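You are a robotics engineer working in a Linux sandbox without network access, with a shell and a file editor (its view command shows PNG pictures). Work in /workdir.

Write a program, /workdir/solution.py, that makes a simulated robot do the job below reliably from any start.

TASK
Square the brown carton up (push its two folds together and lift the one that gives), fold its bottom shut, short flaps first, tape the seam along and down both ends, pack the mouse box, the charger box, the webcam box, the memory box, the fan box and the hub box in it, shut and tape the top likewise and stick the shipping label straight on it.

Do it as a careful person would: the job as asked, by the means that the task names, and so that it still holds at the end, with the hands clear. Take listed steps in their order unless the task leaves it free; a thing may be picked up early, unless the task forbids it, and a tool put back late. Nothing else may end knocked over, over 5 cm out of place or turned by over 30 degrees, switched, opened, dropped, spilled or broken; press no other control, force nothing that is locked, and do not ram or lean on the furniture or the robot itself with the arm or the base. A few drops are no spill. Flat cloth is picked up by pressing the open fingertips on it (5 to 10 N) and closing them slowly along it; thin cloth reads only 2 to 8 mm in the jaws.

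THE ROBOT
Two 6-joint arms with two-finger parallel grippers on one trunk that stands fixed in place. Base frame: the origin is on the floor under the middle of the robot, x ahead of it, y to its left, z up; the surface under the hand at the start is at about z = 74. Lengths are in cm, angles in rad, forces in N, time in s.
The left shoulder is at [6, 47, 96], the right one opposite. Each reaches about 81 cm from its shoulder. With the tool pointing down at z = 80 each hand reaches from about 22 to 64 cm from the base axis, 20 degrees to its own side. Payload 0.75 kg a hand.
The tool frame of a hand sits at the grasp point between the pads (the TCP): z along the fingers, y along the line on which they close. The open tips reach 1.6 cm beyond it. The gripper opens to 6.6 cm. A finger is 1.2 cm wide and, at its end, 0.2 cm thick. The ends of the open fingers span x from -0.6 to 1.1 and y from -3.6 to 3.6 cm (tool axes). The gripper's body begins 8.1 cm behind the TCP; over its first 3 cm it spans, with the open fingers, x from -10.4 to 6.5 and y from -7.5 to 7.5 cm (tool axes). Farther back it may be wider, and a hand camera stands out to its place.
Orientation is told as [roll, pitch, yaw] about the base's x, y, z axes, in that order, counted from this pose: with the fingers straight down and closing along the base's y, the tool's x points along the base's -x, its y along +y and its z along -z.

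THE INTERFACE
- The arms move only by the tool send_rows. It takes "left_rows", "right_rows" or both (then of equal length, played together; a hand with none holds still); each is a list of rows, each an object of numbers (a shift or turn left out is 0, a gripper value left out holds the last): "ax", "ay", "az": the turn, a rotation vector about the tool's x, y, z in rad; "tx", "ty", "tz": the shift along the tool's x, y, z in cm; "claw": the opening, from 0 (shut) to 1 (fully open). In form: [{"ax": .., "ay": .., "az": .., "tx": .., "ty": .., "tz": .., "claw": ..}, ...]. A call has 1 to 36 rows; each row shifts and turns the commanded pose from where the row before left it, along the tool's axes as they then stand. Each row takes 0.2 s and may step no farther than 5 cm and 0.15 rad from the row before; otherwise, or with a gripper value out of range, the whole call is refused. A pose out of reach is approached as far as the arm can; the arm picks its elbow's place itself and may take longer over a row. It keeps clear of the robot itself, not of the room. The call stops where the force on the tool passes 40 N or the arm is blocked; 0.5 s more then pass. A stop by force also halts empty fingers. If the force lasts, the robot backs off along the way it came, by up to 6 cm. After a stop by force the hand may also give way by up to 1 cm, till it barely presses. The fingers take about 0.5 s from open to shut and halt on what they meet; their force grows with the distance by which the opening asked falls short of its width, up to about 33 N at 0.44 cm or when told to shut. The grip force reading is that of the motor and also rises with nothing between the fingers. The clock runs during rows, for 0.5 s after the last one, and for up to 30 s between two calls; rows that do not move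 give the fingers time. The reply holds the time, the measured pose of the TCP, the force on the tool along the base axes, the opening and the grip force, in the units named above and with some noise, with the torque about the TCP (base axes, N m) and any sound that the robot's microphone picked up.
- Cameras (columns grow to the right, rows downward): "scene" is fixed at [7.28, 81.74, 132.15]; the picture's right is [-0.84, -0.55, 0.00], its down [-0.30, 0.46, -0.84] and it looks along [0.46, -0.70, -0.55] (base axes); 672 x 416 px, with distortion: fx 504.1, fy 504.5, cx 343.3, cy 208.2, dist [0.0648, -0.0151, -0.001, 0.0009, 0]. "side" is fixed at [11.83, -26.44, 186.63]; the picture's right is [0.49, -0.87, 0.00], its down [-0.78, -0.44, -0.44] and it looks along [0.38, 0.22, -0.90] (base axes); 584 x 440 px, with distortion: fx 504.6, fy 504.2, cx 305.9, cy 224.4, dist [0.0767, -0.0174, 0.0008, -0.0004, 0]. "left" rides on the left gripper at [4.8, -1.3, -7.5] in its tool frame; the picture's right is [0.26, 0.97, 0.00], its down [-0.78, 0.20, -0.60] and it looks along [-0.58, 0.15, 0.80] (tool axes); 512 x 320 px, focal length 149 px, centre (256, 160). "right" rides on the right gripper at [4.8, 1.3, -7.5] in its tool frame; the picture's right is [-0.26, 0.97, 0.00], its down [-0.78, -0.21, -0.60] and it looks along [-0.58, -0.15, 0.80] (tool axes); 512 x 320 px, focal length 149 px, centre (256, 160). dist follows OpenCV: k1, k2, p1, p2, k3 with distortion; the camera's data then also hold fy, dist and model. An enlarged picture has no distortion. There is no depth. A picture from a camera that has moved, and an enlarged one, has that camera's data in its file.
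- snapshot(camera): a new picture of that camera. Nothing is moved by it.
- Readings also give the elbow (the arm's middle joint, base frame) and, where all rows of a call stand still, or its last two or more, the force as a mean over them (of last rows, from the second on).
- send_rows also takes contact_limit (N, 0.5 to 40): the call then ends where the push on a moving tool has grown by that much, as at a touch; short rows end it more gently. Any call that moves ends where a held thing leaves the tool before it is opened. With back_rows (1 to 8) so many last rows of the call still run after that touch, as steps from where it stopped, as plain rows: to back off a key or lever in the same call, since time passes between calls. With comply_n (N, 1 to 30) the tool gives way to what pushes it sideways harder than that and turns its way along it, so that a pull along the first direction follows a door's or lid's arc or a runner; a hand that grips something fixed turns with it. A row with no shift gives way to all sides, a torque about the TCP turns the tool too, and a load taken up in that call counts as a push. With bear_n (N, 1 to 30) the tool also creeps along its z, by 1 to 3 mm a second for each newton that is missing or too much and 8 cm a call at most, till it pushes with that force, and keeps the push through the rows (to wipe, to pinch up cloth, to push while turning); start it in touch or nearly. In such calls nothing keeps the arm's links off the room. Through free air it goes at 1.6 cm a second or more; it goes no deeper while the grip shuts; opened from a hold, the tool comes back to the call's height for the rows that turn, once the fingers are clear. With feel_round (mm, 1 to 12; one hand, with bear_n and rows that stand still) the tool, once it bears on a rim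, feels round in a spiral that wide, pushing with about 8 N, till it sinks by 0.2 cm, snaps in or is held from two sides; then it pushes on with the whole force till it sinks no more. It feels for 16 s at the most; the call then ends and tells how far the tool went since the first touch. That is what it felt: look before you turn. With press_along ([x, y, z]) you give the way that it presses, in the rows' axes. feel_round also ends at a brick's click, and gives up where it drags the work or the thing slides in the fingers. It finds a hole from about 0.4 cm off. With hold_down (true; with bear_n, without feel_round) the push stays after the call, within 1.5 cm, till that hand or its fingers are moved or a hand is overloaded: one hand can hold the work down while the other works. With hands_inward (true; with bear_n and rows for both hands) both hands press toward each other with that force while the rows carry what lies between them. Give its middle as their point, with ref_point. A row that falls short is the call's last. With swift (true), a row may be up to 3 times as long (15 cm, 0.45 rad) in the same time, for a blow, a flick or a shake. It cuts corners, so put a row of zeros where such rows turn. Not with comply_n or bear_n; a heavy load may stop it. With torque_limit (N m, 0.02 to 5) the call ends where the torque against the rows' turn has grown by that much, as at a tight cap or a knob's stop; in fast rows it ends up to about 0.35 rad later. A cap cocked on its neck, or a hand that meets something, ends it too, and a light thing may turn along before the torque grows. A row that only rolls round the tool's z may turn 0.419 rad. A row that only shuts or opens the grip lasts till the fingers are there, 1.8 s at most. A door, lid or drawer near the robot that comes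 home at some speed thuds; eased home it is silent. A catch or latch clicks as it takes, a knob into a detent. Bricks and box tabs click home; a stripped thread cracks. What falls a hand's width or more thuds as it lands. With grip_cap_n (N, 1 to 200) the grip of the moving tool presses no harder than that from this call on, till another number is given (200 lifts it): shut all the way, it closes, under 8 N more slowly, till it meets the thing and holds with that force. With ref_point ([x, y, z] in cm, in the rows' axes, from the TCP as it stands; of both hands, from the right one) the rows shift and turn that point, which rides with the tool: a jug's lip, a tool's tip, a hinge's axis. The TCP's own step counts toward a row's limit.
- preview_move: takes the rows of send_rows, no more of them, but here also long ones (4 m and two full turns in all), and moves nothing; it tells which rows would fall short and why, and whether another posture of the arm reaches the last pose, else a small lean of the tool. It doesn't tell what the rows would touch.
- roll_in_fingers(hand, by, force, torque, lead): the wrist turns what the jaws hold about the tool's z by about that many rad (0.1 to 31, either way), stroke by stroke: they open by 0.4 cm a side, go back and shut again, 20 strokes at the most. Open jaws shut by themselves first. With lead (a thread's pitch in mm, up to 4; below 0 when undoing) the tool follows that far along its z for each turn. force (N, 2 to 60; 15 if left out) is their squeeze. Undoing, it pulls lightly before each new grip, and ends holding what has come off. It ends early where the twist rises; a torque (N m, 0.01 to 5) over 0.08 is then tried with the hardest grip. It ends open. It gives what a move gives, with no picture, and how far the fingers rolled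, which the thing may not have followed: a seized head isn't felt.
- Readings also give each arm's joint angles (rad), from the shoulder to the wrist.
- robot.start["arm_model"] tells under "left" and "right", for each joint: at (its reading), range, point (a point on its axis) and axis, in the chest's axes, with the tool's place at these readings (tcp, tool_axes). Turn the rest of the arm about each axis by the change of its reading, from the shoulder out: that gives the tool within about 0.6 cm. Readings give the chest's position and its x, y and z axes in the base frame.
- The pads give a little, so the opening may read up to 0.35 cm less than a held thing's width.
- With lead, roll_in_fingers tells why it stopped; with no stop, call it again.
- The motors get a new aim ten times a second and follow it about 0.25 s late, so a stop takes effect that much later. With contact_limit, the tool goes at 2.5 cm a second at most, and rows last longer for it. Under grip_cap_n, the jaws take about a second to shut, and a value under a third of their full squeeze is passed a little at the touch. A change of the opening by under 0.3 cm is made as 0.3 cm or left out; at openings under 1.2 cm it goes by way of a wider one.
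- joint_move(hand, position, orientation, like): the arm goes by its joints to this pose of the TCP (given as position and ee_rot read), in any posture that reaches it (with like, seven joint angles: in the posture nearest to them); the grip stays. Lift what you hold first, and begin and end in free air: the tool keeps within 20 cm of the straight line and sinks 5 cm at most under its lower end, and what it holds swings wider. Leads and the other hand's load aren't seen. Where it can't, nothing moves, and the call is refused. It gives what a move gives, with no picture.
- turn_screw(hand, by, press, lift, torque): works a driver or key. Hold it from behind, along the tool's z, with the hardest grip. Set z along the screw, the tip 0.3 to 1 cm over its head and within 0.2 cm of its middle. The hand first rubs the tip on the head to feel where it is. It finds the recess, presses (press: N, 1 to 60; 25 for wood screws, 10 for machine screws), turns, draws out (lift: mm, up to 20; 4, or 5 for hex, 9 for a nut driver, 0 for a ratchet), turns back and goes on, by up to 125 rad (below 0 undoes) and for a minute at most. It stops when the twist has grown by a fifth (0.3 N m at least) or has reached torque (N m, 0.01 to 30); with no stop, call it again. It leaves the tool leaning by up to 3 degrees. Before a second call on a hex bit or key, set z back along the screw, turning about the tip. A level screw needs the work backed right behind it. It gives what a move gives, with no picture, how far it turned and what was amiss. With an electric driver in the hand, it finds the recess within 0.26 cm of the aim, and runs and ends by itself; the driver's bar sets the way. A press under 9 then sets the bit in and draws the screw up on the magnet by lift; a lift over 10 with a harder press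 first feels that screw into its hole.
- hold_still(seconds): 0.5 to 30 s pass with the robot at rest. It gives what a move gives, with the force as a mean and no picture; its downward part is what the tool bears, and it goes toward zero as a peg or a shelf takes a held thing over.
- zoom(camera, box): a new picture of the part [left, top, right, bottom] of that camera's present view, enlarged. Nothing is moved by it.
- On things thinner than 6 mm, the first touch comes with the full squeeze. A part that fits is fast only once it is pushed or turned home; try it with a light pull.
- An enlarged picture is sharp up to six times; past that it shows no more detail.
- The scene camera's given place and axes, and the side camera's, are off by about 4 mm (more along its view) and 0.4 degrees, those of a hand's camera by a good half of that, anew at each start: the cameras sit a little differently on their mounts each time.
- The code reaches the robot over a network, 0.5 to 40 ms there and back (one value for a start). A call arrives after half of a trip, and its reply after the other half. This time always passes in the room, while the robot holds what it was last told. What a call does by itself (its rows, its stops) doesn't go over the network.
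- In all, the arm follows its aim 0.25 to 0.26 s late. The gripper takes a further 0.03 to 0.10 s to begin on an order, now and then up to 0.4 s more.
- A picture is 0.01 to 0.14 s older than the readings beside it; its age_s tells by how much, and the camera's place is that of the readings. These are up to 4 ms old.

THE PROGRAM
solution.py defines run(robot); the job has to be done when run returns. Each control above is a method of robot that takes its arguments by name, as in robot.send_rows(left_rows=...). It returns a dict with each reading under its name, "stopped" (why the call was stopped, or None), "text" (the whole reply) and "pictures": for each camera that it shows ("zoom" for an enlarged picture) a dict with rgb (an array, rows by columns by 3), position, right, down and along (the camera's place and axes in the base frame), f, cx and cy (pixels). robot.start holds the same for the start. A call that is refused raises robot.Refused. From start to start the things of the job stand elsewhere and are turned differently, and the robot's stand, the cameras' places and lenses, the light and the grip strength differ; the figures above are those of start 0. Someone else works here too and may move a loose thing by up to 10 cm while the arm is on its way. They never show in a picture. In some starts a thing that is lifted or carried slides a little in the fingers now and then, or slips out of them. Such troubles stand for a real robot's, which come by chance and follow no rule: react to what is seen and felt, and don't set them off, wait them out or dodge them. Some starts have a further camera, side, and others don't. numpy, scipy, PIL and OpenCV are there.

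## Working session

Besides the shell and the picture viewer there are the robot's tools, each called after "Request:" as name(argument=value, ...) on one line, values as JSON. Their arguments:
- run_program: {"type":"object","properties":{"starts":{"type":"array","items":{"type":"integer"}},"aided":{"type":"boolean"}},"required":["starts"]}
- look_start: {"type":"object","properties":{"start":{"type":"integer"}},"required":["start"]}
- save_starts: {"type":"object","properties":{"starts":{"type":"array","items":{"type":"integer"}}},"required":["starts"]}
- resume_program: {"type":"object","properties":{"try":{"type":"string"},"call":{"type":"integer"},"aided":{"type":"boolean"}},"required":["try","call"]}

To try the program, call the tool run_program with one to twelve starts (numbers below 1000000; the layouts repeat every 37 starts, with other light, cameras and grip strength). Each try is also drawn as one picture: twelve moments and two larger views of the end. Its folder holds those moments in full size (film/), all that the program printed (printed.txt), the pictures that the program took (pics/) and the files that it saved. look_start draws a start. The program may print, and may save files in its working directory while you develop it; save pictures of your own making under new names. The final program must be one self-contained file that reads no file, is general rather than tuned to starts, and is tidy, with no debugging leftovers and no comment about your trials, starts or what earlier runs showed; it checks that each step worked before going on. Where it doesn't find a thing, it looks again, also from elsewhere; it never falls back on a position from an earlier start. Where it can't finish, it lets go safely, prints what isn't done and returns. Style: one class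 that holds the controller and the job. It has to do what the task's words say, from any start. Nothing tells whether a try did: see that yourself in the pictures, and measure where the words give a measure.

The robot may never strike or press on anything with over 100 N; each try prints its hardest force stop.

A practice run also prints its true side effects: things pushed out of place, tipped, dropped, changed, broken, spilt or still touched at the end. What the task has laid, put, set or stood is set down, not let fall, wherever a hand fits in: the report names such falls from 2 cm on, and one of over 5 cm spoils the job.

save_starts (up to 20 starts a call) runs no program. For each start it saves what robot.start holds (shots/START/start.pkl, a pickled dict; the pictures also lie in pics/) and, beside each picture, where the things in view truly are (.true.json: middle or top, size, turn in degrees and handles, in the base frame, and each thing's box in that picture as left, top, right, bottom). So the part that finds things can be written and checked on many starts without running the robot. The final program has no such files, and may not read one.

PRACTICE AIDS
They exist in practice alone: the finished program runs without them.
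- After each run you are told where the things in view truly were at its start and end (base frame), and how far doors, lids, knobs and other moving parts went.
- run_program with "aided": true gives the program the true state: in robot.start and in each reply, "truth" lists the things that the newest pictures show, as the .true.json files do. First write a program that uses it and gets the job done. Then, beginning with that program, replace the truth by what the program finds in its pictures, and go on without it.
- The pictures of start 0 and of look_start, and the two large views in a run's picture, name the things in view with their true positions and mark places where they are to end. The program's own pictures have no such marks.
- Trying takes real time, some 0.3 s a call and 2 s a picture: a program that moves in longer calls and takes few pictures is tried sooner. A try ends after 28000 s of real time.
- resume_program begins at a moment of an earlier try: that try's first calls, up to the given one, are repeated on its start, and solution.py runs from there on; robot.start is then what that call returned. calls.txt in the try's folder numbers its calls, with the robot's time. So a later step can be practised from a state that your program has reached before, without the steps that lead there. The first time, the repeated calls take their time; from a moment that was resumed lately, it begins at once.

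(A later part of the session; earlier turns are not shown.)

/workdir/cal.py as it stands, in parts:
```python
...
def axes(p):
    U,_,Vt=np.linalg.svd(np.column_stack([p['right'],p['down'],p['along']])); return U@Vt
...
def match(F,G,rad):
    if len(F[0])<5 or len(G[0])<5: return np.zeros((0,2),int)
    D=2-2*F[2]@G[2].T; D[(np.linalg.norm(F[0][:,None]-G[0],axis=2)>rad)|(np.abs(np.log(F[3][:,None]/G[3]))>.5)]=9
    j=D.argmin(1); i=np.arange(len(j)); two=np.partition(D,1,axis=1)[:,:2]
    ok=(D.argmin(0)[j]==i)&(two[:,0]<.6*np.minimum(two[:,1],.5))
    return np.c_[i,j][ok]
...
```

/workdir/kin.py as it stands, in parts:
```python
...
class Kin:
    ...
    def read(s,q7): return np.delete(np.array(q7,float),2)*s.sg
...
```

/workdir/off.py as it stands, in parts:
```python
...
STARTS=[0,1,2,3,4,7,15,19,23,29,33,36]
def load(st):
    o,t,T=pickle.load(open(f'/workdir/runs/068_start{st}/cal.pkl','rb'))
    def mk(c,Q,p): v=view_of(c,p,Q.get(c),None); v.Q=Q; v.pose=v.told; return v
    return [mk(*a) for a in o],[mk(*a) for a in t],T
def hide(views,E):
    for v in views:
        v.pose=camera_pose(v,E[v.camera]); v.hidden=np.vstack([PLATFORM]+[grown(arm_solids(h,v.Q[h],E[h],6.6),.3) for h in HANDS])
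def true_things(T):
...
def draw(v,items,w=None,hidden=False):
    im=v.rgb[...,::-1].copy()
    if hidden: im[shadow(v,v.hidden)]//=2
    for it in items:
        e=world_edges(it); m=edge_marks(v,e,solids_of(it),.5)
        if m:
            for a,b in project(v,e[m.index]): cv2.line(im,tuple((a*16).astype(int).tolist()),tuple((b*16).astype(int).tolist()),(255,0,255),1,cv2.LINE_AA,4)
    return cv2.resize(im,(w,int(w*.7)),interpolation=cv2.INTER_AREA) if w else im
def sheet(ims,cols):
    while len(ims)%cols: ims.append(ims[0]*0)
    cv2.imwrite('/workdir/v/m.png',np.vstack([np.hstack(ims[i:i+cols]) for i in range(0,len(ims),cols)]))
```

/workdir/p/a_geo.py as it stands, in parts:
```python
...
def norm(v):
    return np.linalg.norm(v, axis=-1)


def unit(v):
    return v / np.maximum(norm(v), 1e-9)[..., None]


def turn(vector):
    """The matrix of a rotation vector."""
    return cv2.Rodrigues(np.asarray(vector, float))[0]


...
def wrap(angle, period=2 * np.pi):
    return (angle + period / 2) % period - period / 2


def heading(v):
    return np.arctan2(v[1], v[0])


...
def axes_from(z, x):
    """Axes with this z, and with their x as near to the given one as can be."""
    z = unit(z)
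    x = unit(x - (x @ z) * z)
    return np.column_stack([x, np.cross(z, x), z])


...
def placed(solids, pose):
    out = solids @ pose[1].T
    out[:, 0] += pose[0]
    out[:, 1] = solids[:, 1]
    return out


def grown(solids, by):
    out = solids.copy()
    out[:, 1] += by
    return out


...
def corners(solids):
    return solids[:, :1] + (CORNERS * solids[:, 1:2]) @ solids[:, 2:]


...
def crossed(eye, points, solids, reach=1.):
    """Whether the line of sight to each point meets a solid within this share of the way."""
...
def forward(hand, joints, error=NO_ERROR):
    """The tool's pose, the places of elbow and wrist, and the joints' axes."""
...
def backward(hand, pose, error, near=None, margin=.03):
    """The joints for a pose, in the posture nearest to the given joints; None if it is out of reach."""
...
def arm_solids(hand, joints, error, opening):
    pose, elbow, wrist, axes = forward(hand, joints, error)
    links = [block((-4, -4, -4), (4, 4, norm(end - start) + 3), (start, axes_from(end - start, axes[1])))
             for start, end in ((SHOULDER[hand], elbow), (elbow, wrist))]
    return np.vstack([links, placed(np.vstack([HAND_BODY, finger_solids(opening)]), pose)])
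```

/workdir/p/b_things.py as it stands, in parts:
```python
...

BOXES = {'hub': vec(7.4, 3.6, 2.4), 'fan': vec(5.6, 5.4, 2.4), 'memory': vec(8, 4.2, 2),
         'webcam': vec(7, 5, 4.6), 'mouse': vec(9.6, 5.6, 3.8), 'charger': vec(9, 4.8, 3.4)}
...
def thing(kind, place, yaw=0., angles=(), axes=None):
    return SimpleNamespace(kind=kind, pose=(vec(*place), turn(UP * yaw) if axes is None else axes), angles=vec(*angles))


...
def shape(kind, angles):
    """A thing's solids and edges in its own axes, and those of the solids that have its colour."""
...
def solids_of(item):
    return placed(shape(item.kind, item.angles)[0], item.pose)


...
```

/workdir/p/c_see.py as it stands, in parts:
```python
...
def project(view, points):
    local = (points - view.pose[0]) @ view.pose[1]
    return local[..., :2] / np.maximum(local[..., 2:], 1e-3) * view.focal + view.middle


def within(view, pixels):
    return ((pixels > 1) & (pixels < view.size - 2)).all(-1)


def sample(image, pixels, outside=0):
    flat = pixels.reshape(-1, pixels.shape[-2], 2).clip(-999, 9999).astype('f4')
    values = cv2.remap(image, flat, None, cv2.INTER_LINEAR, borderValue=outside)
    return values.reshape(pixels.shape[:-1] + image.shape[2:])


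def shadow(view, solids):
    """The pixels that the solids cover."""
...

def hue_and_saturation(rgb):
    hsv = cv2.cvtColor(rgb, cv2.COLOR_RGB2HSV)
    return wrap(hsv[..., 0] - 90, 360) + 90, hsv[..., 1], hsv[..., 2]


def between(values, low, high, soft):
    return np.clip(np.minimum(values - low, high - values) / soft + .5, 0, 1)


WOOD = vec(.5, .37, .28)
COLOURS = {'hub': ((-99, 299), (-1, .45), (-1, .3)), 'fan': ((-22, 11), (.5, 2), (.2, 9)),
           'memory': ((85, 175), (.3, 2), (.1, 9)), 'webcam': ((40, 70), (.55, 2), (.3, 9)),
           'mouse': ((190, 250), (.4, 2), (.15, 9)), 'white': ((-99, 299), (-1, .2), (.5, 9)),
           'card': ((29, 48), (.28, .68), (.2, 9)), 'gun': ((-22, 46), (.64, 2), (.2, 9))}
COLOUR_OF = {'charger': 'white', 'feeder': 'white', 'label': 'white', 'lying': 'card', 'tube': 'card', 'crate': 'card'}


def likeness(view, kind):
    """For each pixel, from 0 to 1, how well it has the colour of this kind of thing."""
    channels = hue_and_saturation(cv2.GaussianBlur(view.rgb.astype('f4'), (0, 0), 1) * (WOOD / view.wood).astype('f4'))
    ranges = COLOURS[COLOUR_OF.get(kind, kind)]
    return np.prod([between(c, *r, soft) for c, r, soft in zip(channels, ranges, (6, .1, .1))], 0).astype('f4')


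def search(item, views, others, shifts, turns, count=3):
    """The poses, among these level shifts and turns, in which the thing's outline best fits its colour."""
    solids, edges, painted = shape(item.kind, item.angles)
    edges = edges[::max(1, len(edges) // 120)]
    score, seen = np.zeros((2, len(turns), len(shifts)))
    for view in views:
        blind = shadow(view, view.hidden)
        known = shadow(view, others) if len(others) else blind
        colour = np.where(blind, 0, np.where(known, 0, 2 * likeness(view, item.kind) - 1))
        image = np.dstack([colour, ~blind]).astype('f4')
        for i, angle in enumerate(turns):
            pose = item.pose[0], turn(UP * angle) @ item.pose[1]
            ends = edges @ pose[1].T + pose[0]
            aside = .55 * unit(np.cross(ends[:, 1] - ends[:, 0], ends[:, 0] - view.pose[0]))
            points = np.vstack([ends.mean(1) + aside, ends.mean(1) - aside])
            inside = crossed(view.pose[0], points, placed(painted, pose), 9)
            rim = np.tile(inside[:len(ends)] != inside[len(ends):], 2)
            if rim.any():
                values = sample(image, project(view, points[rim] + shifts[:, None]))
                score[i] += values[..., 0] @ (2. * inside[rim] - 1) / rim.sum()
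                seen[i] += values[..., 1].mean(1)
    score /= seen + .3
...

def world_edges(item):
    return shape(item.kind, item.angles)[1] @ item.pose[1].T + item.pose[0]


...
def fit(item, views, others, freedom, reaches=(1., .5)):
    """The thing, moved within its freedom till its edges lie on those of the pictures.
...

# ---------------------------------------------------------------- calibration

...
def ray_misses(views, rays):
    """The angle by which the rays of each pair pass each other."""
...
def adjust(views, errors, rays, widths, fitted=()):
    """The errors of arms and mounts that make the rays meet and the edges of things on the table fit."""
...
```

```bash
cd /workdir; python3 - <<'E'
import re
s=open('p/c_see.py').read()
a=s.index('def hue_and_saturation'); b=s.index('def world_edges')
s=s[:a]+'''def between(values, low, high, soft):
    return np.clip(np.minimum(values - low, high - values) / soft + .5, 0, 1)


# Ranges of hue, saturation and brightness, in a picture that is balanced so that the table looks like WOOD.
WOOD = vec(.5, .41, .325)
COLOURS = {'hub': ((-99, 299), (-1, .5), (-1, .29)), 'fan': ((-22, 14), (.4, 2), (.2, 9)),
           'memory': ((85, 175), (.3, 2), (.1, 9)), 'webcam': ((40, 70), (.55, 2), (.3, 9)),
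           'mouse': ((190, 250), (.35, 2), (.15, 9)), 'white': ((-99, 299), (-1, .19), (.42, 9)),
           'card': ((32, 62), (.22, .62), (.2, 9)), 'gun': ((-22, 44), (.56, 2), (.2, 9))}
COLOUR_OF = {'charger': 'white', 'feeder': 'white', 'label': 'white', 'lying': 'card', 'tube': 'card', 'crate': 'card'}


def balanced(view):
    """The picture's hue, saturation and brightness."""
    hsv = cv2.cvtColor(cv2.GaussianBlur(view.rgb.astype('f4'), (0, 0), 1.2) * (WOOD / view.wood).astype('f4'), cv2.COLOR_RGB2HSV)
    return wrap(hsv[..., 0] - 90, 360) + 90, hsv[..., 1], hsv[..., 2]


def evidence(view, kind, others):
    """For each pixel: from -1 to 1, whether it has this kind of thing's colour, and whether it is in sight."""
    ranges = COLOURS[COLOUR_OF.get(kind, kind)]
    like = np.prod([between(c, *r, soft) for c, r, soft in zip(balanced(view), ranges, (4, .1, .1))], 0)
    sight = ~shadow(view, view.hidden)
    return np.dstack([(2 * like - 1) * (sight & ~shadow(view, others)), sight]).astype('f4')


def grid(middle, half_x, half_y, step):
    x, y = (np.arange(-(half // step), half // step + 1) * step for half in (half_x, half_y))
    return middle + np.dstack(np.meshgrid(x, y)) @ np.eye(3)[:2]


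def spots(item, views, images, half_x, half_y, count=4):
    """The places round the thing's own where there is a patch of its colour and size."""
    painted = placed(shape(item.kind, item.angles)[2], item.pose)
    ends = corners(painted).reshape(-1, 3)
    middle, size = ends.mean(0), np.sqrt(np.ptp(ends[:, :2], axis=0).prod()) / 2.5
    points = grid(middle, half_x + size, half_y + size, 1.)
    colour, sight = np.sum([sample(image, project(view, points)) for view, image in zip(views, images)], 0).transpose(2, 0, 1)
    colour = (colour - .2) / (sight + .2)
    patch = cv2.GaussianBlur(colour, (0, 0), size * .7) - cv2.GaussianBlur(colour, (0, 0), size * 2)
    peaks = np.flatnonzero((patch == cv2.dilate(patch, np.ones((7, 7), 'u1'))) & (patch > .4 * patch.max()))
    return item.pose[0] - middle + points.reshape(-1, 3)[peaks[np.argsort(-patch.flat[peaks])[:count]]]


def search(item, views, images, radius, turns):
    """The thing, shifted and turned on the level to where its outline best fits its colour."""
    _, edges, painted = shape(item.kind, item.angles)
    edges = edges[::max(1, len(edges) // 120)]
    shifts = grid(0 * UP, radius, radius, max(.5, radius / 8)).reshape(-1, 3)
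    score, seen = np.zeros((2, len(turns), len(shifts)))
    for view, image in zip(views, images):
        for i, angle in enumerate(turns):
            pose = item.pose[0], turn(UP * angle) @ item.pose[1]
            ends = edges @ pose[1].T + pose[0]
            aside = max(.55, radius / 8) * unit(np.cross(ends[:, 1] - ends[:, 0], ends[:, 0] - view.pose[0]))
            points = np.vstack([ends.mean(1) + aside, ends.mean(1) - aside])
            inside = crossed(view.pose[0], points, placed(painted, pose), 9)
            rim = np.tile(inside[:len(ends)] != inside[len(ends):], 2)
            if rim.any():
                values = sample(image, project(view, points[rim] + shifts[:, None]))
                score[i] += values[..., 0] @ (2. * inside[rim] - 1) / rim.sum()
                seen[i] += values[..., 1].mean(1)
    score /= seen + .3
    i, j = np.unravel_index(score.argmax(), score.shape)
    return thing(item.kind, item.pose[0] + shifts[j], 0, item.angles, turn(UP * turns[i]) @ item.pose[1]), score[i, j]


'''+s[b:]
s=s.replace('''# ---------------------------------------------------------------- calibration''','''ON_TABLE = vec(2, 2, 0, 0, 0, .3)
ALL_ROUND = np.radians(np.arange(-180, 180, 12))
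HALF_ROUND = np.radians(np.arange(-90, 90, 12))


def best_match(item, views, others, freedom, turns, half=None):
    """The thing as the pictures show it, near its own place or, with a half size, in a field round that."""
    images = [evidence(view, item.kind, others) for view in views]
    radius = 2.5 if item.kind in BOXES else 4
    places = [item.pose[0]] if half is None else spots(item, views, images, *half)
    found = []
    for place in places:
        guess = thing(item.kind, place, 0, item.angles, item.pose[1])
        near = [i for i, view in enumerate(views) if within(view, project(view, place))] or [0]
        some = [views[i] for i in near], [images[i] for i in near]
        if half is not None:
            guess = search(guess, *some, 2 * radius, turns)[0]
        guess, colour = search(guess, *some, radius, turns if half is None else np.radians(np.arange(-12, 13, 4)))
        found.append(fit(guess, views, others, freedom))
        found[-1].colour = colour
    return max(found, key=lambda match: match.quality + match.colour, default=None)


# ---------------------------------------------------------------- calibration''')
open('p/c_see.py','w').write(s)
E
cat >> off.py <<'E'
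def wood(V,Ts=()):
    G=grid(vec(50,0,TABLE),17,60,2).reshape(-1,3); W={}
    for v in V: px=project(v,G); W.setdefault(v.camera,[]).append(sample(v.rgb,px[None])[0][within(v,px)&~crossed(v.pose[0],G,v.hidden)])
    for v in list(V)+list(Ts): v.wood=np.median(np.vstack(W[v.camera]),0)
NONE=np.zeros((0,5,3))
def survey(V):
    I={}; oth=lambda:np.vstack([NONE]+[solids_of(i) for i in I.values()])
    I['carton']=best_match(thing('lying',(40,8,74),-np.pi/2,(np.radians(88),0,0,0,0)),V,oth(),np.r_[ON_TABLE,np.zeros(5)],np.radians(np.arange(-60,61,8)),(22,25))
    I['gun']=best_match(thing('gun',(44,-32,76.9)),V,oth(),ON_TABLE,ALL_ROUND,(20,28))
    I['feeder']=best_match(thing('feeder',(52,-46,81.5)),V,oth(),ON_TABLE,HALF_ROUND,(26,24))
    for n in ('mouse','webcam','memory','fan','charger','hub'): I[n]=best_match(thing(n,(50,22,74+BOXES[n][2]/2)),V,oth(),ON_TABLE,HALF_ROUND,(28,46))
    return I
def errs(I,T):
    s=''
    for n,t in true_things(T).items():
        i=I[n]; d=i.pose[0]-t.pose[0]; a=np.degrees(wrap(heading(i.pose[1][:,0])-heading(t.pose[1][:,0]),np.pi if n in BOXES else 2*np.pi))
        s+=' %s %.1f %.1f %.0f q%.0f c%.0f|'%(n[:3],d[0],d[1],a,100*i.quality,100*getattr(i,'colour',0))
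    return s
E
cat > t_sur.py <<'E'
from off import *
for st in STARTS:
    V,Ts,T=load(st); E,rays=pickle.load(open(f'st/E{st}.pkl','rb')); hide(V+Ts,E); wood(V,Ts); t0=time.time()
    I=survey(V); print(st,'%.0f'%(time.time()-t0),errs(I,T))
    pickle.dump({n:thing(i.kind,i.pose[0],0,i.angles,i.pose[1]) for n,i in I.items()},open(f'st/I{st}.pkl','wb'))
E
python3 t_sur.py
```

```text
0 6  hub 0.3 -0.1 -0 q97 c77| fan 0.1 -0.1 90 q90 c76| mem 0.1 -0.2 -0 q100 c71| web 0.3 -0.2 0 q95 c69| mou 0.1 -0.2 -0 q100 c79| cha 0.1 -0.2 -0 q96 c63| gun 0.2 -0.3 0 q92 c56| fee 0.2 -0.4 0 q81 c66| car 0.2 -0.2 -0 q69 c60|
1 6  hub 0.2 0.1 1 q98 c64| fan 0.3 0.1 89 q86 c69| mem 0.2 0.1 1 q99 c71| web 0.3 0.1 0 q99 c78| mou 0.2 0.1 -0 q99 c75| cha 0.2 0.1 -0 q98 c65| gun 0.3 0.1 0 q91 c52| fee 0.2 -0.1 -0 q90 c68| car 0.2 0.1 -1 q77 c66|
2 6  hub 0.3 0.3 1 q96 c70| fan 0.1 0.3 90 q87 c77| mem 0.1 0.4 -0 q96 c77| web 0.2 0.3 1 q95 c56| mou 0.2 0.2 0 q96 c72| cha 0.2 0.2 -0 q98 c65| gun 0.6 0.2 0 q91 c72| fee 0.6 0.1 0 q77 c72| car 0.4 0.2 0 q73 c49|
3 6  hub -10.3 25.0 -6 q77 c48| fan 0.0 0.2 0 q87 c72| mem -0.1 0.1 0 q88 c56| web -0.0 0.0 1 q86 c57| mou -0.1 0.0 0 q79 c58| cha 0.0 0.1 1 q84 c57| gun 0.0 -0.2 0 q78 c72| fee -0.1 -0.3 -0 q66 c75| car -0.1 -0.1 -0 q66 c66|
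4 6  hub 0.1 0.5 -1 q95 c79| fan 0.2 0.4 -0 q92 c78| mem 0.2 0.5 0 q88 c70| web 0.2 0.5 -0 q95 c78| mou 0.0 0.4 0 q89 c70| cha 0.1 0.5 0 q77 c54| gun 0.3 0.4 0 q82 c67| fee 0.2 0.4 1 q69 c79| car 0.2 0.4 1 q74 c80|
7 7  hub -0.1 0.3 -0 q77 c54| fan -0.1 0.2 -0 q86 c78| mem -0.1 0.2 -0 q88 c56| web -0.1 0.2 0 q89 c83| mou -0.2 0.2 1 q82 c79| cha -0.2 0.1 -0 q88 c68| gun 0.1 0.2 0 q85 c78| fee 0.1 0.2 0 q66 c81| car 0.2 0.2 -0 q65 c83|
15 6  hub 0.2 0.4 1 q80 c49| fan 0.3 0.4 -90 q90 c68| mem 0.2 0.4 -0 q97 c53| web 0.3 0.4 -0 q98 c71| mou 0.2 0.4 0 q99 c76| cha 0.2 0.4 0 q96 c54| gun 0.4 0.5 0 q94 c63| fee 0.4 0.4 0 q87 c85| car 0.4 0.3 0 q81 c69|
19 6  hub 0.4 0.4 0 q82 c69| fan 0.3 0.5 88 q76 c63| mem 0.4 0.3 1 q92 c53| web 0.4 0.4 0 q90 c67| mou 0.4 0.4 0 q90 c84| cha 0.4 0.4 0 q77 c68| gun 0.5 0.5 0 q77 c67| fee 0.2 0.4 1 q59 c62| car 0.3 0.4 -0 q68 c75|
23 6  hub -0.4 0.0 1 q87 c65| fan -0.4 0.1 -0 q86 c72| mem -0.4 0.0 1 q81 c77| web -0.4 0.1 1 q77 c68| mou -0.3 -0.0 1 q83 c79| cha -0.5 0.0 1 q74 c87| gun -0.2 0.2 1 q81 c49| fee -0.2 0.2 -0 q72 c74| car -0.3 -0.0 0 q67 c62|
29 6  hub 0.1 -0.5 0 q99 c74| fan 0.1 -0.5 89 q92 c68| mem 0.2 -0.5 0 q95 c70| web 0.1 -0.5 0 q96 c69| mou 0.2 -0.4 0 q94 c71| cha 0.1 -0.6 -1 q95 c78| gun 0.0 -0.4 0 q92 c81| fee -0.0 -0.5 -0 q76 c53| car 0.1 -0.4 -0 q71 c60|
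33 7  hub -38.2 -36.7 22 q64 c43| fan 0.3 0.0 -0 q83 c65| mem 0.4 -0.0 -0 q92 c75| web 0.4 0.0 0 q81 c81| mou 0.3 0.0 1 q91 c74| cha 0.3 -0.1 -0 q73 c72| gun 0.3 0.2 0 q63 c63| fee 0.3 -0.2 0 q58 c74| car 0.4 0.0 0 q70 c66|
36 5  hub 0.2 0.4 -0 q96 c65| fan 0.3 0.5 89 q91 c81| mem 0.2 0.4 1 q90 c72| web 0.3 0.6 -1 q94 c73| mou 0.2 0.4 0 q96 c86| cha 0.2 0.5 -0 q95 c79| gun 0.5 0.3 1 q83 c78| fee 0.5 0.3 -1 q64 c91| car 0.4 0.4 0 q78 c65|
```

```bash
cd /workdir; sed -i "s/'fan': vec(5.6, 5.4, 2.4)/'fan': vec(5.5, 5.5, 2.4)/" p/b_things.py; cat > t1.py <<'E'
from off import *
ims=[]
for st in (3,33):
    V,Ts,T=load(st); E,rays=pickle.load(open(f'st/E{st}.pkl','rb')); hide(V+Ts,E); wood(V,Ts); I=pickle.load(open(f'st/I{st}.pkl','rb'))
    oth=np.vstack([solids_of(i) for n,i in I.items() if n!='hub']); t=true_things(T)['hub']
    m=best_match(t,V,oth,ON_TABLE,HALF_ROUND); print(m.quality,m.colour,t.pose[0],I['hub'].pose[0])
    im=[evidence(v,'hub',oth) for v in V]; print(spots(thing('hub',(50,22,75.2)),V,im,28,46,12).round())
    for k in (0,3): ims+=[draw(V[k],I.values(),400),cv2.resize(cv2.cvtColor((im[k][...,0]*127+128).astype('u1'),cv2.COLOR_GRAY2BGR),(400,280))]
sheet(ims,4)
E
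python3 t1.py
```

```text
0.9256434123719481 0.38510463108424164 [35.9 35.6 75.2] [25.63 60.61 75.2 ]
[[ 26.  62.  75.]
 [ 25. -19.  75.]
 [ 69. -26.  75.]
 [ 20. -16.  75.]
 [ 46.  39.  75.]
 [ 58.  20.  75.]]
0.84491313769867 0.6229214583431852 [57.2 20.2 75.2] [ 18.98 -16.54  75.2 ]
[[ 22.  -1.  75.]
 [ 20. -15.  75.]
 [ 20.  16.  75.]
 [ 20.  41.  75.]
 [ 56.  19.  75.]
 [ 54.  42.  75.]
 [ 20.  29.  75.]
 [ 61.  32.  75.]
 [ 45.  25.  75.]
 [ 80. -21.  75.]
 [ 24. -26.  75.]
 [ 23.  58.  75.]]
```

View /workdir/v/m.png

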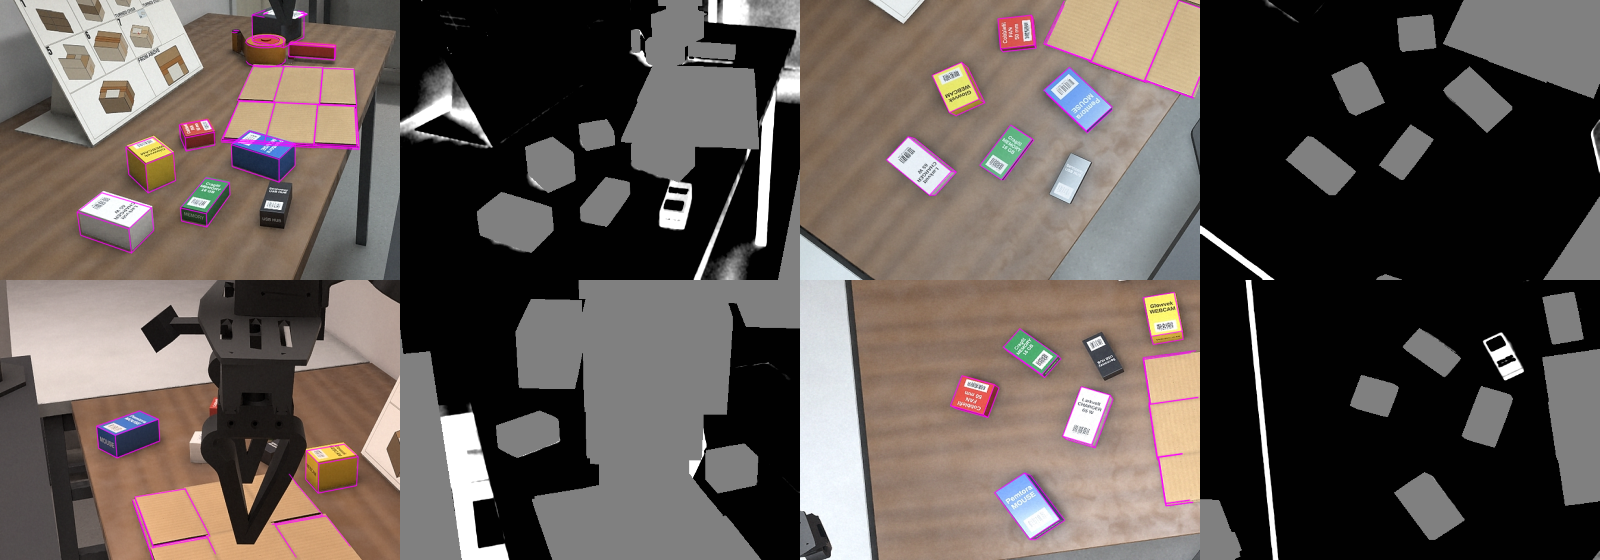

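```bash
cd /workdir; python3 - <<'E'
s=open('p/c_see.py').read()
a=s.index("COLOURS = {"); b=s.index('COLOUR_OF')
s=s[:a]+'''ANY_HUE = -99, 299
COLOURS = {'hub': [(ANY_HUE, (-1, .5), (-1, .29)), (ANY_HUE, (-1, .17), (0, 9))], 'white': [(ANY_HUE, (-1, .19), (.42, 9))],
           'fan': [((-30, 14), (.3, 2), (.2, 9))], 'memory': [((80, 175), (.16, 2), (.1, 9))],
           'webcam': [((40, 70), (.5, 2), (.3, 9))], 'mouse': [((190, 255), (.2, 2), (.15, 9))],
           'card': [((32, 62), (.22, .62), (.2, 9))], 'gun': [((-30, 14), (.35, 2), (.2, 9)), ((10, 44), (.56, 2), (.2, 9))]}
'''+s[b:]
s=s.replace('''    ranges = COLOURS[COLOUR_OF.get(kind, kind)]
    like = np.prod([between(c, *r, soft) for c, r, soft in zip(balanced(view), ranges, (4, .1, .1))], 0)
    sight = ~shadow(view, view.hidden)
    return np.dstack([(2 * like - 1) * (sight & ~shadow(view, others)), sight]).astype('f4')
''','''    channels = balanced(view)
    like = np.max([np.prod([between(c, *r, soft) for c, r, soft in zip(channels, ranges, (4, .1, .1))], 0)
                   for ranges in COLOURS[COLOUR_OF.get(kind, kind)]], 0)
    sight = ~shadow(view, view.hidden)
    return np.dstack([np.where(shadow(view, others), -.5, 2 * like - 1) * sight, sight]).astype('f4')
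''')
s=s.replace('''    patch = cv2.GaussianBlur(colour, (0, 0), size * .7) - cv2.GaussianBlur(colour, (0, 0), size * 2)
''','''    patch = cv2.morphologyEx(colour, cv2.MORPH_TOPHAT, np.ones((int(2.2 * size) * 2 + 1,) * 2, 'u1'))
    patch = cv2.GaussianBlur(patch, (0, 0), size * .7)
''').replace("(colour - .2) / (sight + .2)","(colour - .3) / (sight + .3)").replace("count=4):","count=5):")
open('p/c_see.py','w').write(s)
E
cat > t_sur.py <<'E'
from off import *
TRUE=np.r_[np.radians([-.6,0,.13,3.95,1.34,0]),.47,-.35,0,np.radians([.32,-.1,-.6]),np.zeros(6)]
def report(st,V,Ts,I,T,E):
    tt=true_things(T); P=[];Q=[];Z=[]
    oth=lambda n:np.vstack([solids_of(i) for m,i in I.items() if m!=n])
    for n in list(BOXES)+['feeder']:
        f=fit(I[n],V,oth(n),vec(1,1,1,0,0,.1),(.6,.4)); P.append(f.pose[0]); Q.append(tt[n].pose[0])
    P,Q=np.array(P),np.array(Q); a=Rotation.align_vectors((Q-Q.mean(0))*[1,1,0],(P-P.mean(0))*[1,1,0])[0].as_matrix(); r=(P-P.mean(0))@a.T-(Q-Q.mean(0))
    s='   xy %.2f'%np.abs(r[:,:2]).max()+' z '+str(P[:,2]-Q[:,2])
    for v,ns in ((Ts[0],BOXES),(Ts[1],['gun','feeder'])):
        d=[]
        for n in ns:
            f=fit(I[n],[v],oth(n),ON_TABLE,(.6,.4))
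            if f.quality>.6 and f.doubt[:2].max()<.1: d.append(norm(f.pose[0]-I[n].pose[0]))
        s+=' hover '+str(np.array(d))
    if st==4:
        rng=np.random.default_rng(0); D=[]
        while len(D)<200:
            z=unit(rng.normal(size=3)*[1,1,.5]-UP); q=backward('left',(rng.uniform([30,-10,75],[55,40,105]),axes_from(z,rng.normal(size=3))),NO_ERROR)
            if q is not None: D.append((forward('left',q,E['left'])[0][0]-P.mean(0)*[1,1,0])@a.T+Q.mean(0)*[1,1,0]-forward('left',q,TRUE)[0][0])
        s+=' TCP '+str(np.mean(D,0))+str(np.std(D,0))
    print(s)
for st in STARTS:
    V,Ts,T=load(st); E,rays=pickle.load(open(f'st/E{st}.pkl','rb')); hide(V+Ts,E); wood(V,Ts); t0=time.time()
    I=survey(V); e=errs(I,T); print(st,'%.0f'%(time.time()-t0),e[:e.index('|')],min(i.quality+i.colour for i in I.values()).round(2),'%.1f'%max(norm(I[n].pose[0]-t.pose[0]) for n,t in true_things(T).items())); report(st,V,Ts,I,T,E)
    for it in range(2):
        adjust(V,E,rays,[.003,.002],[I[n] for n in list(BOXES)+['carton','feeder','gun']]); hide(V+Ts,E)
        for n in I: I[n]=fit(I[n],V,np.vstack([solids_of(i) for m,i in I.items() if m!=n]),np.r_[ON_TABLE,0*I[n].angles],(.6,.4))
    report(st,V,Ts,I,T,E)
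    pickle.dump(({n:thing(i.kind,i.pose[0],0,i.angles,i.pose[1]) for n,i in I.items()},E),open(f'st/I{st}.pkl','wb'))
E
python3 t_sur.py
```

```text
0 5  hub 0.3 -0.1 0 q97 c92 1.29 0.4
   xy 0.13 z [-0.    0.   -0.04 -0.04 -0.01 -0.03  0.07] hover [0.22 0.06] hover [0.2  0.18]
   xy 0.08 z [ 0.03 -0.   -0.03 -0.05 -0.01 -0.03 -0.  ] hover [0.19 0.04 0.1 ] hover [0.13 0.14]
1 6  hub 0.2 0.1 1 q97 c81 1.43 0.3
   xy 0.17 z [ 0.01  0.01 -0.01 -0.02 -0.01 -0.    0.02] hover [0.03 0.16 0.06] hover [0.17 0.14]
   xy 0.09 z [ 0.02  0.   -0.   -0.02 -0.02 -0.01 -0.  ] hover [0.03 0.14 0.05] hover [0.14 0.11]
2 6  hub 0.3 0.3 1 q96 c89 1.23 0.6
   xy 0.18 z [-0.    0.13  0.05  0.06  0.12  0.11  0.01] hover [0.05 0.09 0.05 0.06] hover [0.17 0.35]
   xy 0.11 z [-0.05  0.03 -0.   -0.    0.05  0.02  0.01] hover [0.03 0.03 0.04 0.03] hover [0.11 0.25]
3 6  hub -0.1 -0.0 -0 q92 c72 1.32 0.3
   xy 0.06 z [0.21 0.24 0.2  0.26 0.21 0.24 0.29] hover [0.06 0.06 0.24 0.05 0.17] hover [0.6]
   xy 0.04 z [0.09 0.09 0.07 0.07 0.09 0.08 0.18] hover [0.1  0.03 0.05 0.11 0.02] hover [0.23]
4 6  hub 0.1 0.5 -1 q94 c89 1.31 0.6
   xy 0.24 z [-0.15 -0.07 -0.21  0.01  0.03  0.11 -0.13] hover [0.15] hover [0.23] TCP [-0.1  -0.17 -0.06][0.16 0.09 0.04]
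   xy 0.29 z [-0.   -0.03 -0.03  0.02 -0.04 -0.06 -0.06] hover [0.22] hover [0.24] TCP [-0.14 -0.15 -0.06][0.15 0.09 0.04]
7 7  hub -0.1 0.3 -0 q78 c74 1.47 0.3
   xy 0.07 z [0.18 0.29 0.14 0.16 0.19 0.17 0.13] hover [0.11 0.15 0.12 0.05] hover [0.17 0.12]
   xy 0.08 z [ 0.03  0.07 -0.    0.01  0.05  0.05  0.03] hover [0.04 0.06 0.07 0.07] hover [0.18 0.12]
15 7  hub 0.2 0.4 1 q80 c71 1.5 0.6
   xy 0.08 z [-0.15 -0.09 -0.09 -0.08 -0.02 -0.06  0.01] hover [0.06 0.07] hover [0.16 0.19]
   xy 0.05 z [-0.07 -0.04 -0.03 -0.03 -0.02 -0.01 -0.02] hover [0.08 0.06] hover [0.1  0.23]
19 7  hub 0.4 0.4 0 q82 c80 1.21 0.7
   xy 0.12 z [ 0.22  0.18  0.01 -0.01  0.08  0.2   0.35] hover [0.49 0.31 0.47] hover [0.52]
   xy 0.08 z [ 0.09  0.06 -0.05 -0.04  0.01  0.16  0.25] hover [0.48 0.35 0.44] hover [0.31 0.57]
23 6  hub -0.4 0.0 0 q87 c89 1.29 0.5
   xy 0.15 z [-0.22 -0.19 -0.22 -0.25  0.08 -0.39  0.1 ] hover [0.53 0.31] hover [0.61 0.3 ]
   xy 0.14 z [-0.11 -0.11 -0.06 -0.14  0.05 -0.18  0.03] hover [0.44 0.34] hover [0.59 0.42]
29 6  hub 0.1 -0.5 0 q98 c93 1.29 0.6
   xy 0.06 z [ 0.01 -0.05 -0.   -0.01  0.03 -0.08  0.12] hover [0.09 0.12 0.11] hover [0.23 0.16]
   xy 0.05 z [ 0.03 -0.02  0.01 -0.02  0.03 -0.01  0.01] hover [0.09 0.12 0.09] hover [0.24 0.12]
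33 6  hub 0.4 -0.0 -0 q84 c74 1.32 0.4
   xy 0.24 z [ 0.19 -0.15  0.05  0.32 -0.04  0.13 -0.19] hover [0.34 0.43] hover [0.23 0.53]
   xy 0.10 z [ 0.05 -0.25 -0.07  0.2  -0.03 -0.05 -0.02] hover [0.32 0.33] hover [0.3  0.38]
36 6  hub 0.2 0.4 -0 q97 c93 1.43 0.7
   xy 0.09 z [0.16 0.17 0.15 0.15 0.12 0.15 0.31] hover [0.22 0.3  0.3 ] hover [0.15 0.36]
   xy 0.05 z [0.03 0.03 0.01 0.03 0.02 0.03 0.18] hover [0.16 0.18 0.17] hover [0.11 0.29]
```

```bash
cd /workdir; cat > t1.py <<'E'
from off import *
import off
def torques(hand,q):
    (tool,axes),elbow,wrist,spins=forward(hand,q); piv=np.array([SHOULDER[hand]]*2+[elbow]+[wrist]*3)
    lev=lambda p:(np.cross(UP,p-piv)*spins).sum(1)/30
    g=lev(wrist+8*axes[:,2]); return vec(0,g[1]+lev(wrist)[1]+.7*lev(elbow)[1],g[2]+lev(wrist)[2],g[3],g[4],0)
cp0=camera_pose; A0=ARM_SPREAD
def cp(view,e):
    if len(e)>18:
        if not hasattr(view,'tq'): view.tq=torques(view.camera,view.joints)
        e=e.copy(); e[:6]+=e[18:24]*view.tq+e[24:30]*np.sign(view.tq); e=e[:18]
    return cp0(view,e)
off.camera_pose=cp
for st in (19,23,33,36,1):
  for mode in (0,1,2):
    V,Ts,T=load(st); _,rays=pickle.load(open(f'st/E{st}.pkl','rb')); I,E=pickle.load(open(f'st/I{st}.pkl','rb'))
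    off.ARM_SPREAD=np.r_[A0,np.radians([1,1,1,3,3,1])*(1 if mode==1 else 1e-6),np.radians([1]*6)*(1 if mode==2 else 1e-6)]
    for h in HANDS: E[h]=np.r_[E[h],np.zeros(12)]
    def hd():
        for v in V+Ts: v.pose=cp(v,E[v.camera]); v.hidden=np.vstack([PLATFORM]+[grown(arm_solids(h,v.Q[h],E[h][:18],6.6),.3) for h in HANDS])
    oth=lambda n:np.vstack([solids_of(i) for m,i in I.items() if m!=n])
    for it in range(3):
        hd()
        for n in I: I[n]=fit(I[n],V,oth(n),np.r_[ON_TABLE,0*I[n].angles],(.6,.4))
        if it<2: k=adjust(V,E,rays,[.004,.003,.002],list(I.values()))
    m=np.abs(ray_misses(V,rays)); s=''
    for v,ns in ((Ts[0],BOXES),(Ts[1],['gun','feeder'])):
        F=[(fit(I[n],[v],oth(n),ON_TABLE,(.8,.4)),I[n]) for n in ns]; s+=str([tuple((f.pose[0]-i.pose[0])[:2].round(1).tolist()) for f,i in F if f.quality>.6 and f.doubt[:2].max()<.1])
    print(st,mode,'%.5f %.2f'%(np.median(m),np.mean([i.quality for i in I.values()])),s,*([np.degrees(E[h][13+6*mode:17+6*mode]) for h in HANDS] if mode else []))
E
python3 t1.py
```

```text
19 0 0.00126 0.85 [(-0.2, -0.4), (-0.1, -0.5), (-0.1, -0.4)][(-0.3, 0.3), (-0.1, 0.6)]
19 1 0.00101 0.86 [(-0.7, -0.3), (-0.5, -0.3), (-0.4, -0.4), (-0.4, -0.4)][] [-0.02 -0.84 -0.39  0.71] [-0.05 -0.2   0.39 -1.08]
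19 2 0.00113 0.86 [(-0.2, -0.4), (-0.1, -0.4), (-0.1, -0.4)][(-0.2, 0.6), (-0.4, -0.3)] [-0.65  0.18 -0.05 -0.  ] [-0.05  0.13  0.19 -0.06]
23 0 0.00096 0.85 [(-0.4, -0.2), (-0.2, -0.3)][(-0.8, -0.2), (-0.4, 0.2)]
23 1 0.00078 0.87 [(-0.5, -0.3)][(-0.4, 0.2)] [-0.02 -0.64 -0.63 -0.11] [-0.05 -0.68 -0.31 -0.5 ]
23 2 0.00092 0.85 [(-0.2, -0.2), (-0.1, -0.2)][(-0.4, -0.2), (-0.3, 0.2)] [ 0.18 -0.09  0.17  0.06] [-0.24  0.11  0.09 -0.03]
33 0 0.00114 0.82 [(0.2, -0.2), (0.1, -0.3)][(-0.2, 0.3), (-0.1, 0.3)]
33 1 0.00095 0.83 [(-0.2, -0.2), (0.1, 0.1)][(-0.3, 0.3), (-0.1, 0.4)] [ 0.01 -0.88 -0.08  0.07] [ 0.   -0.37  0.37  0.18]
33 2 0.00106 0.83 [(0.2, -0.3), (0.2, -0.4)][(-0.1, 0.2), (0.1, 0.4)] [-0.6   0.29 -0.06 -0.12] [-0.63 -0.14 -0.01 -0.08]
36 0 0.00072 0.95 [(-0.1, -0.1), (-0.0, -0.2), (-0.0, -0.2)][(0.1, 0.1), (0.2, 0.1)]
36 1 0.00066 0.95 [(-0.1, -0.1), (-0.1, -0.1), (-0.0, -0.1)][(0.1, 0.1), (0.2, 0.2)] [-0.01 -0.17 -0.44 -0.19] [ 0.   -0.12  0.08 -0.32]
36 2 0.00067 0.95 [(-0.1, -0.1), (-0.0, -0.2), (-0.0, -0.1)][(0.1, 0.1), (0.3, 0.2)] [-0.05 -0.02  0.04  0.04] [-0.16 -0.19  0.06 -0.03]
1 0 0.00051 0.95 [(-0.0, -0.0), (0.0, -0.1), (-0.0, -0.1)][(0.1, 0.1), (0.1, 0.1)]
1 1 0.00049 0.95 [(-0.1, 0.0), (-0.1, -0.1), (-0.1, -0.0)][(0.1, 0.1), (0.1, 0.1)] [ 0.01 -0.15  0.    0.45] [-0.02 -0.11  0.07 -0.09]
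1 2 0.00050 0.95 [(-0.1, -0.0), (-0.1, -0.1), (-0.1, -0.0)][(0.1, 0.1), (0.1, 0.1)] [-0.07 -0.25 -0.04  0.  ] [-0.04  0.1   0.04 -0.  ]
```

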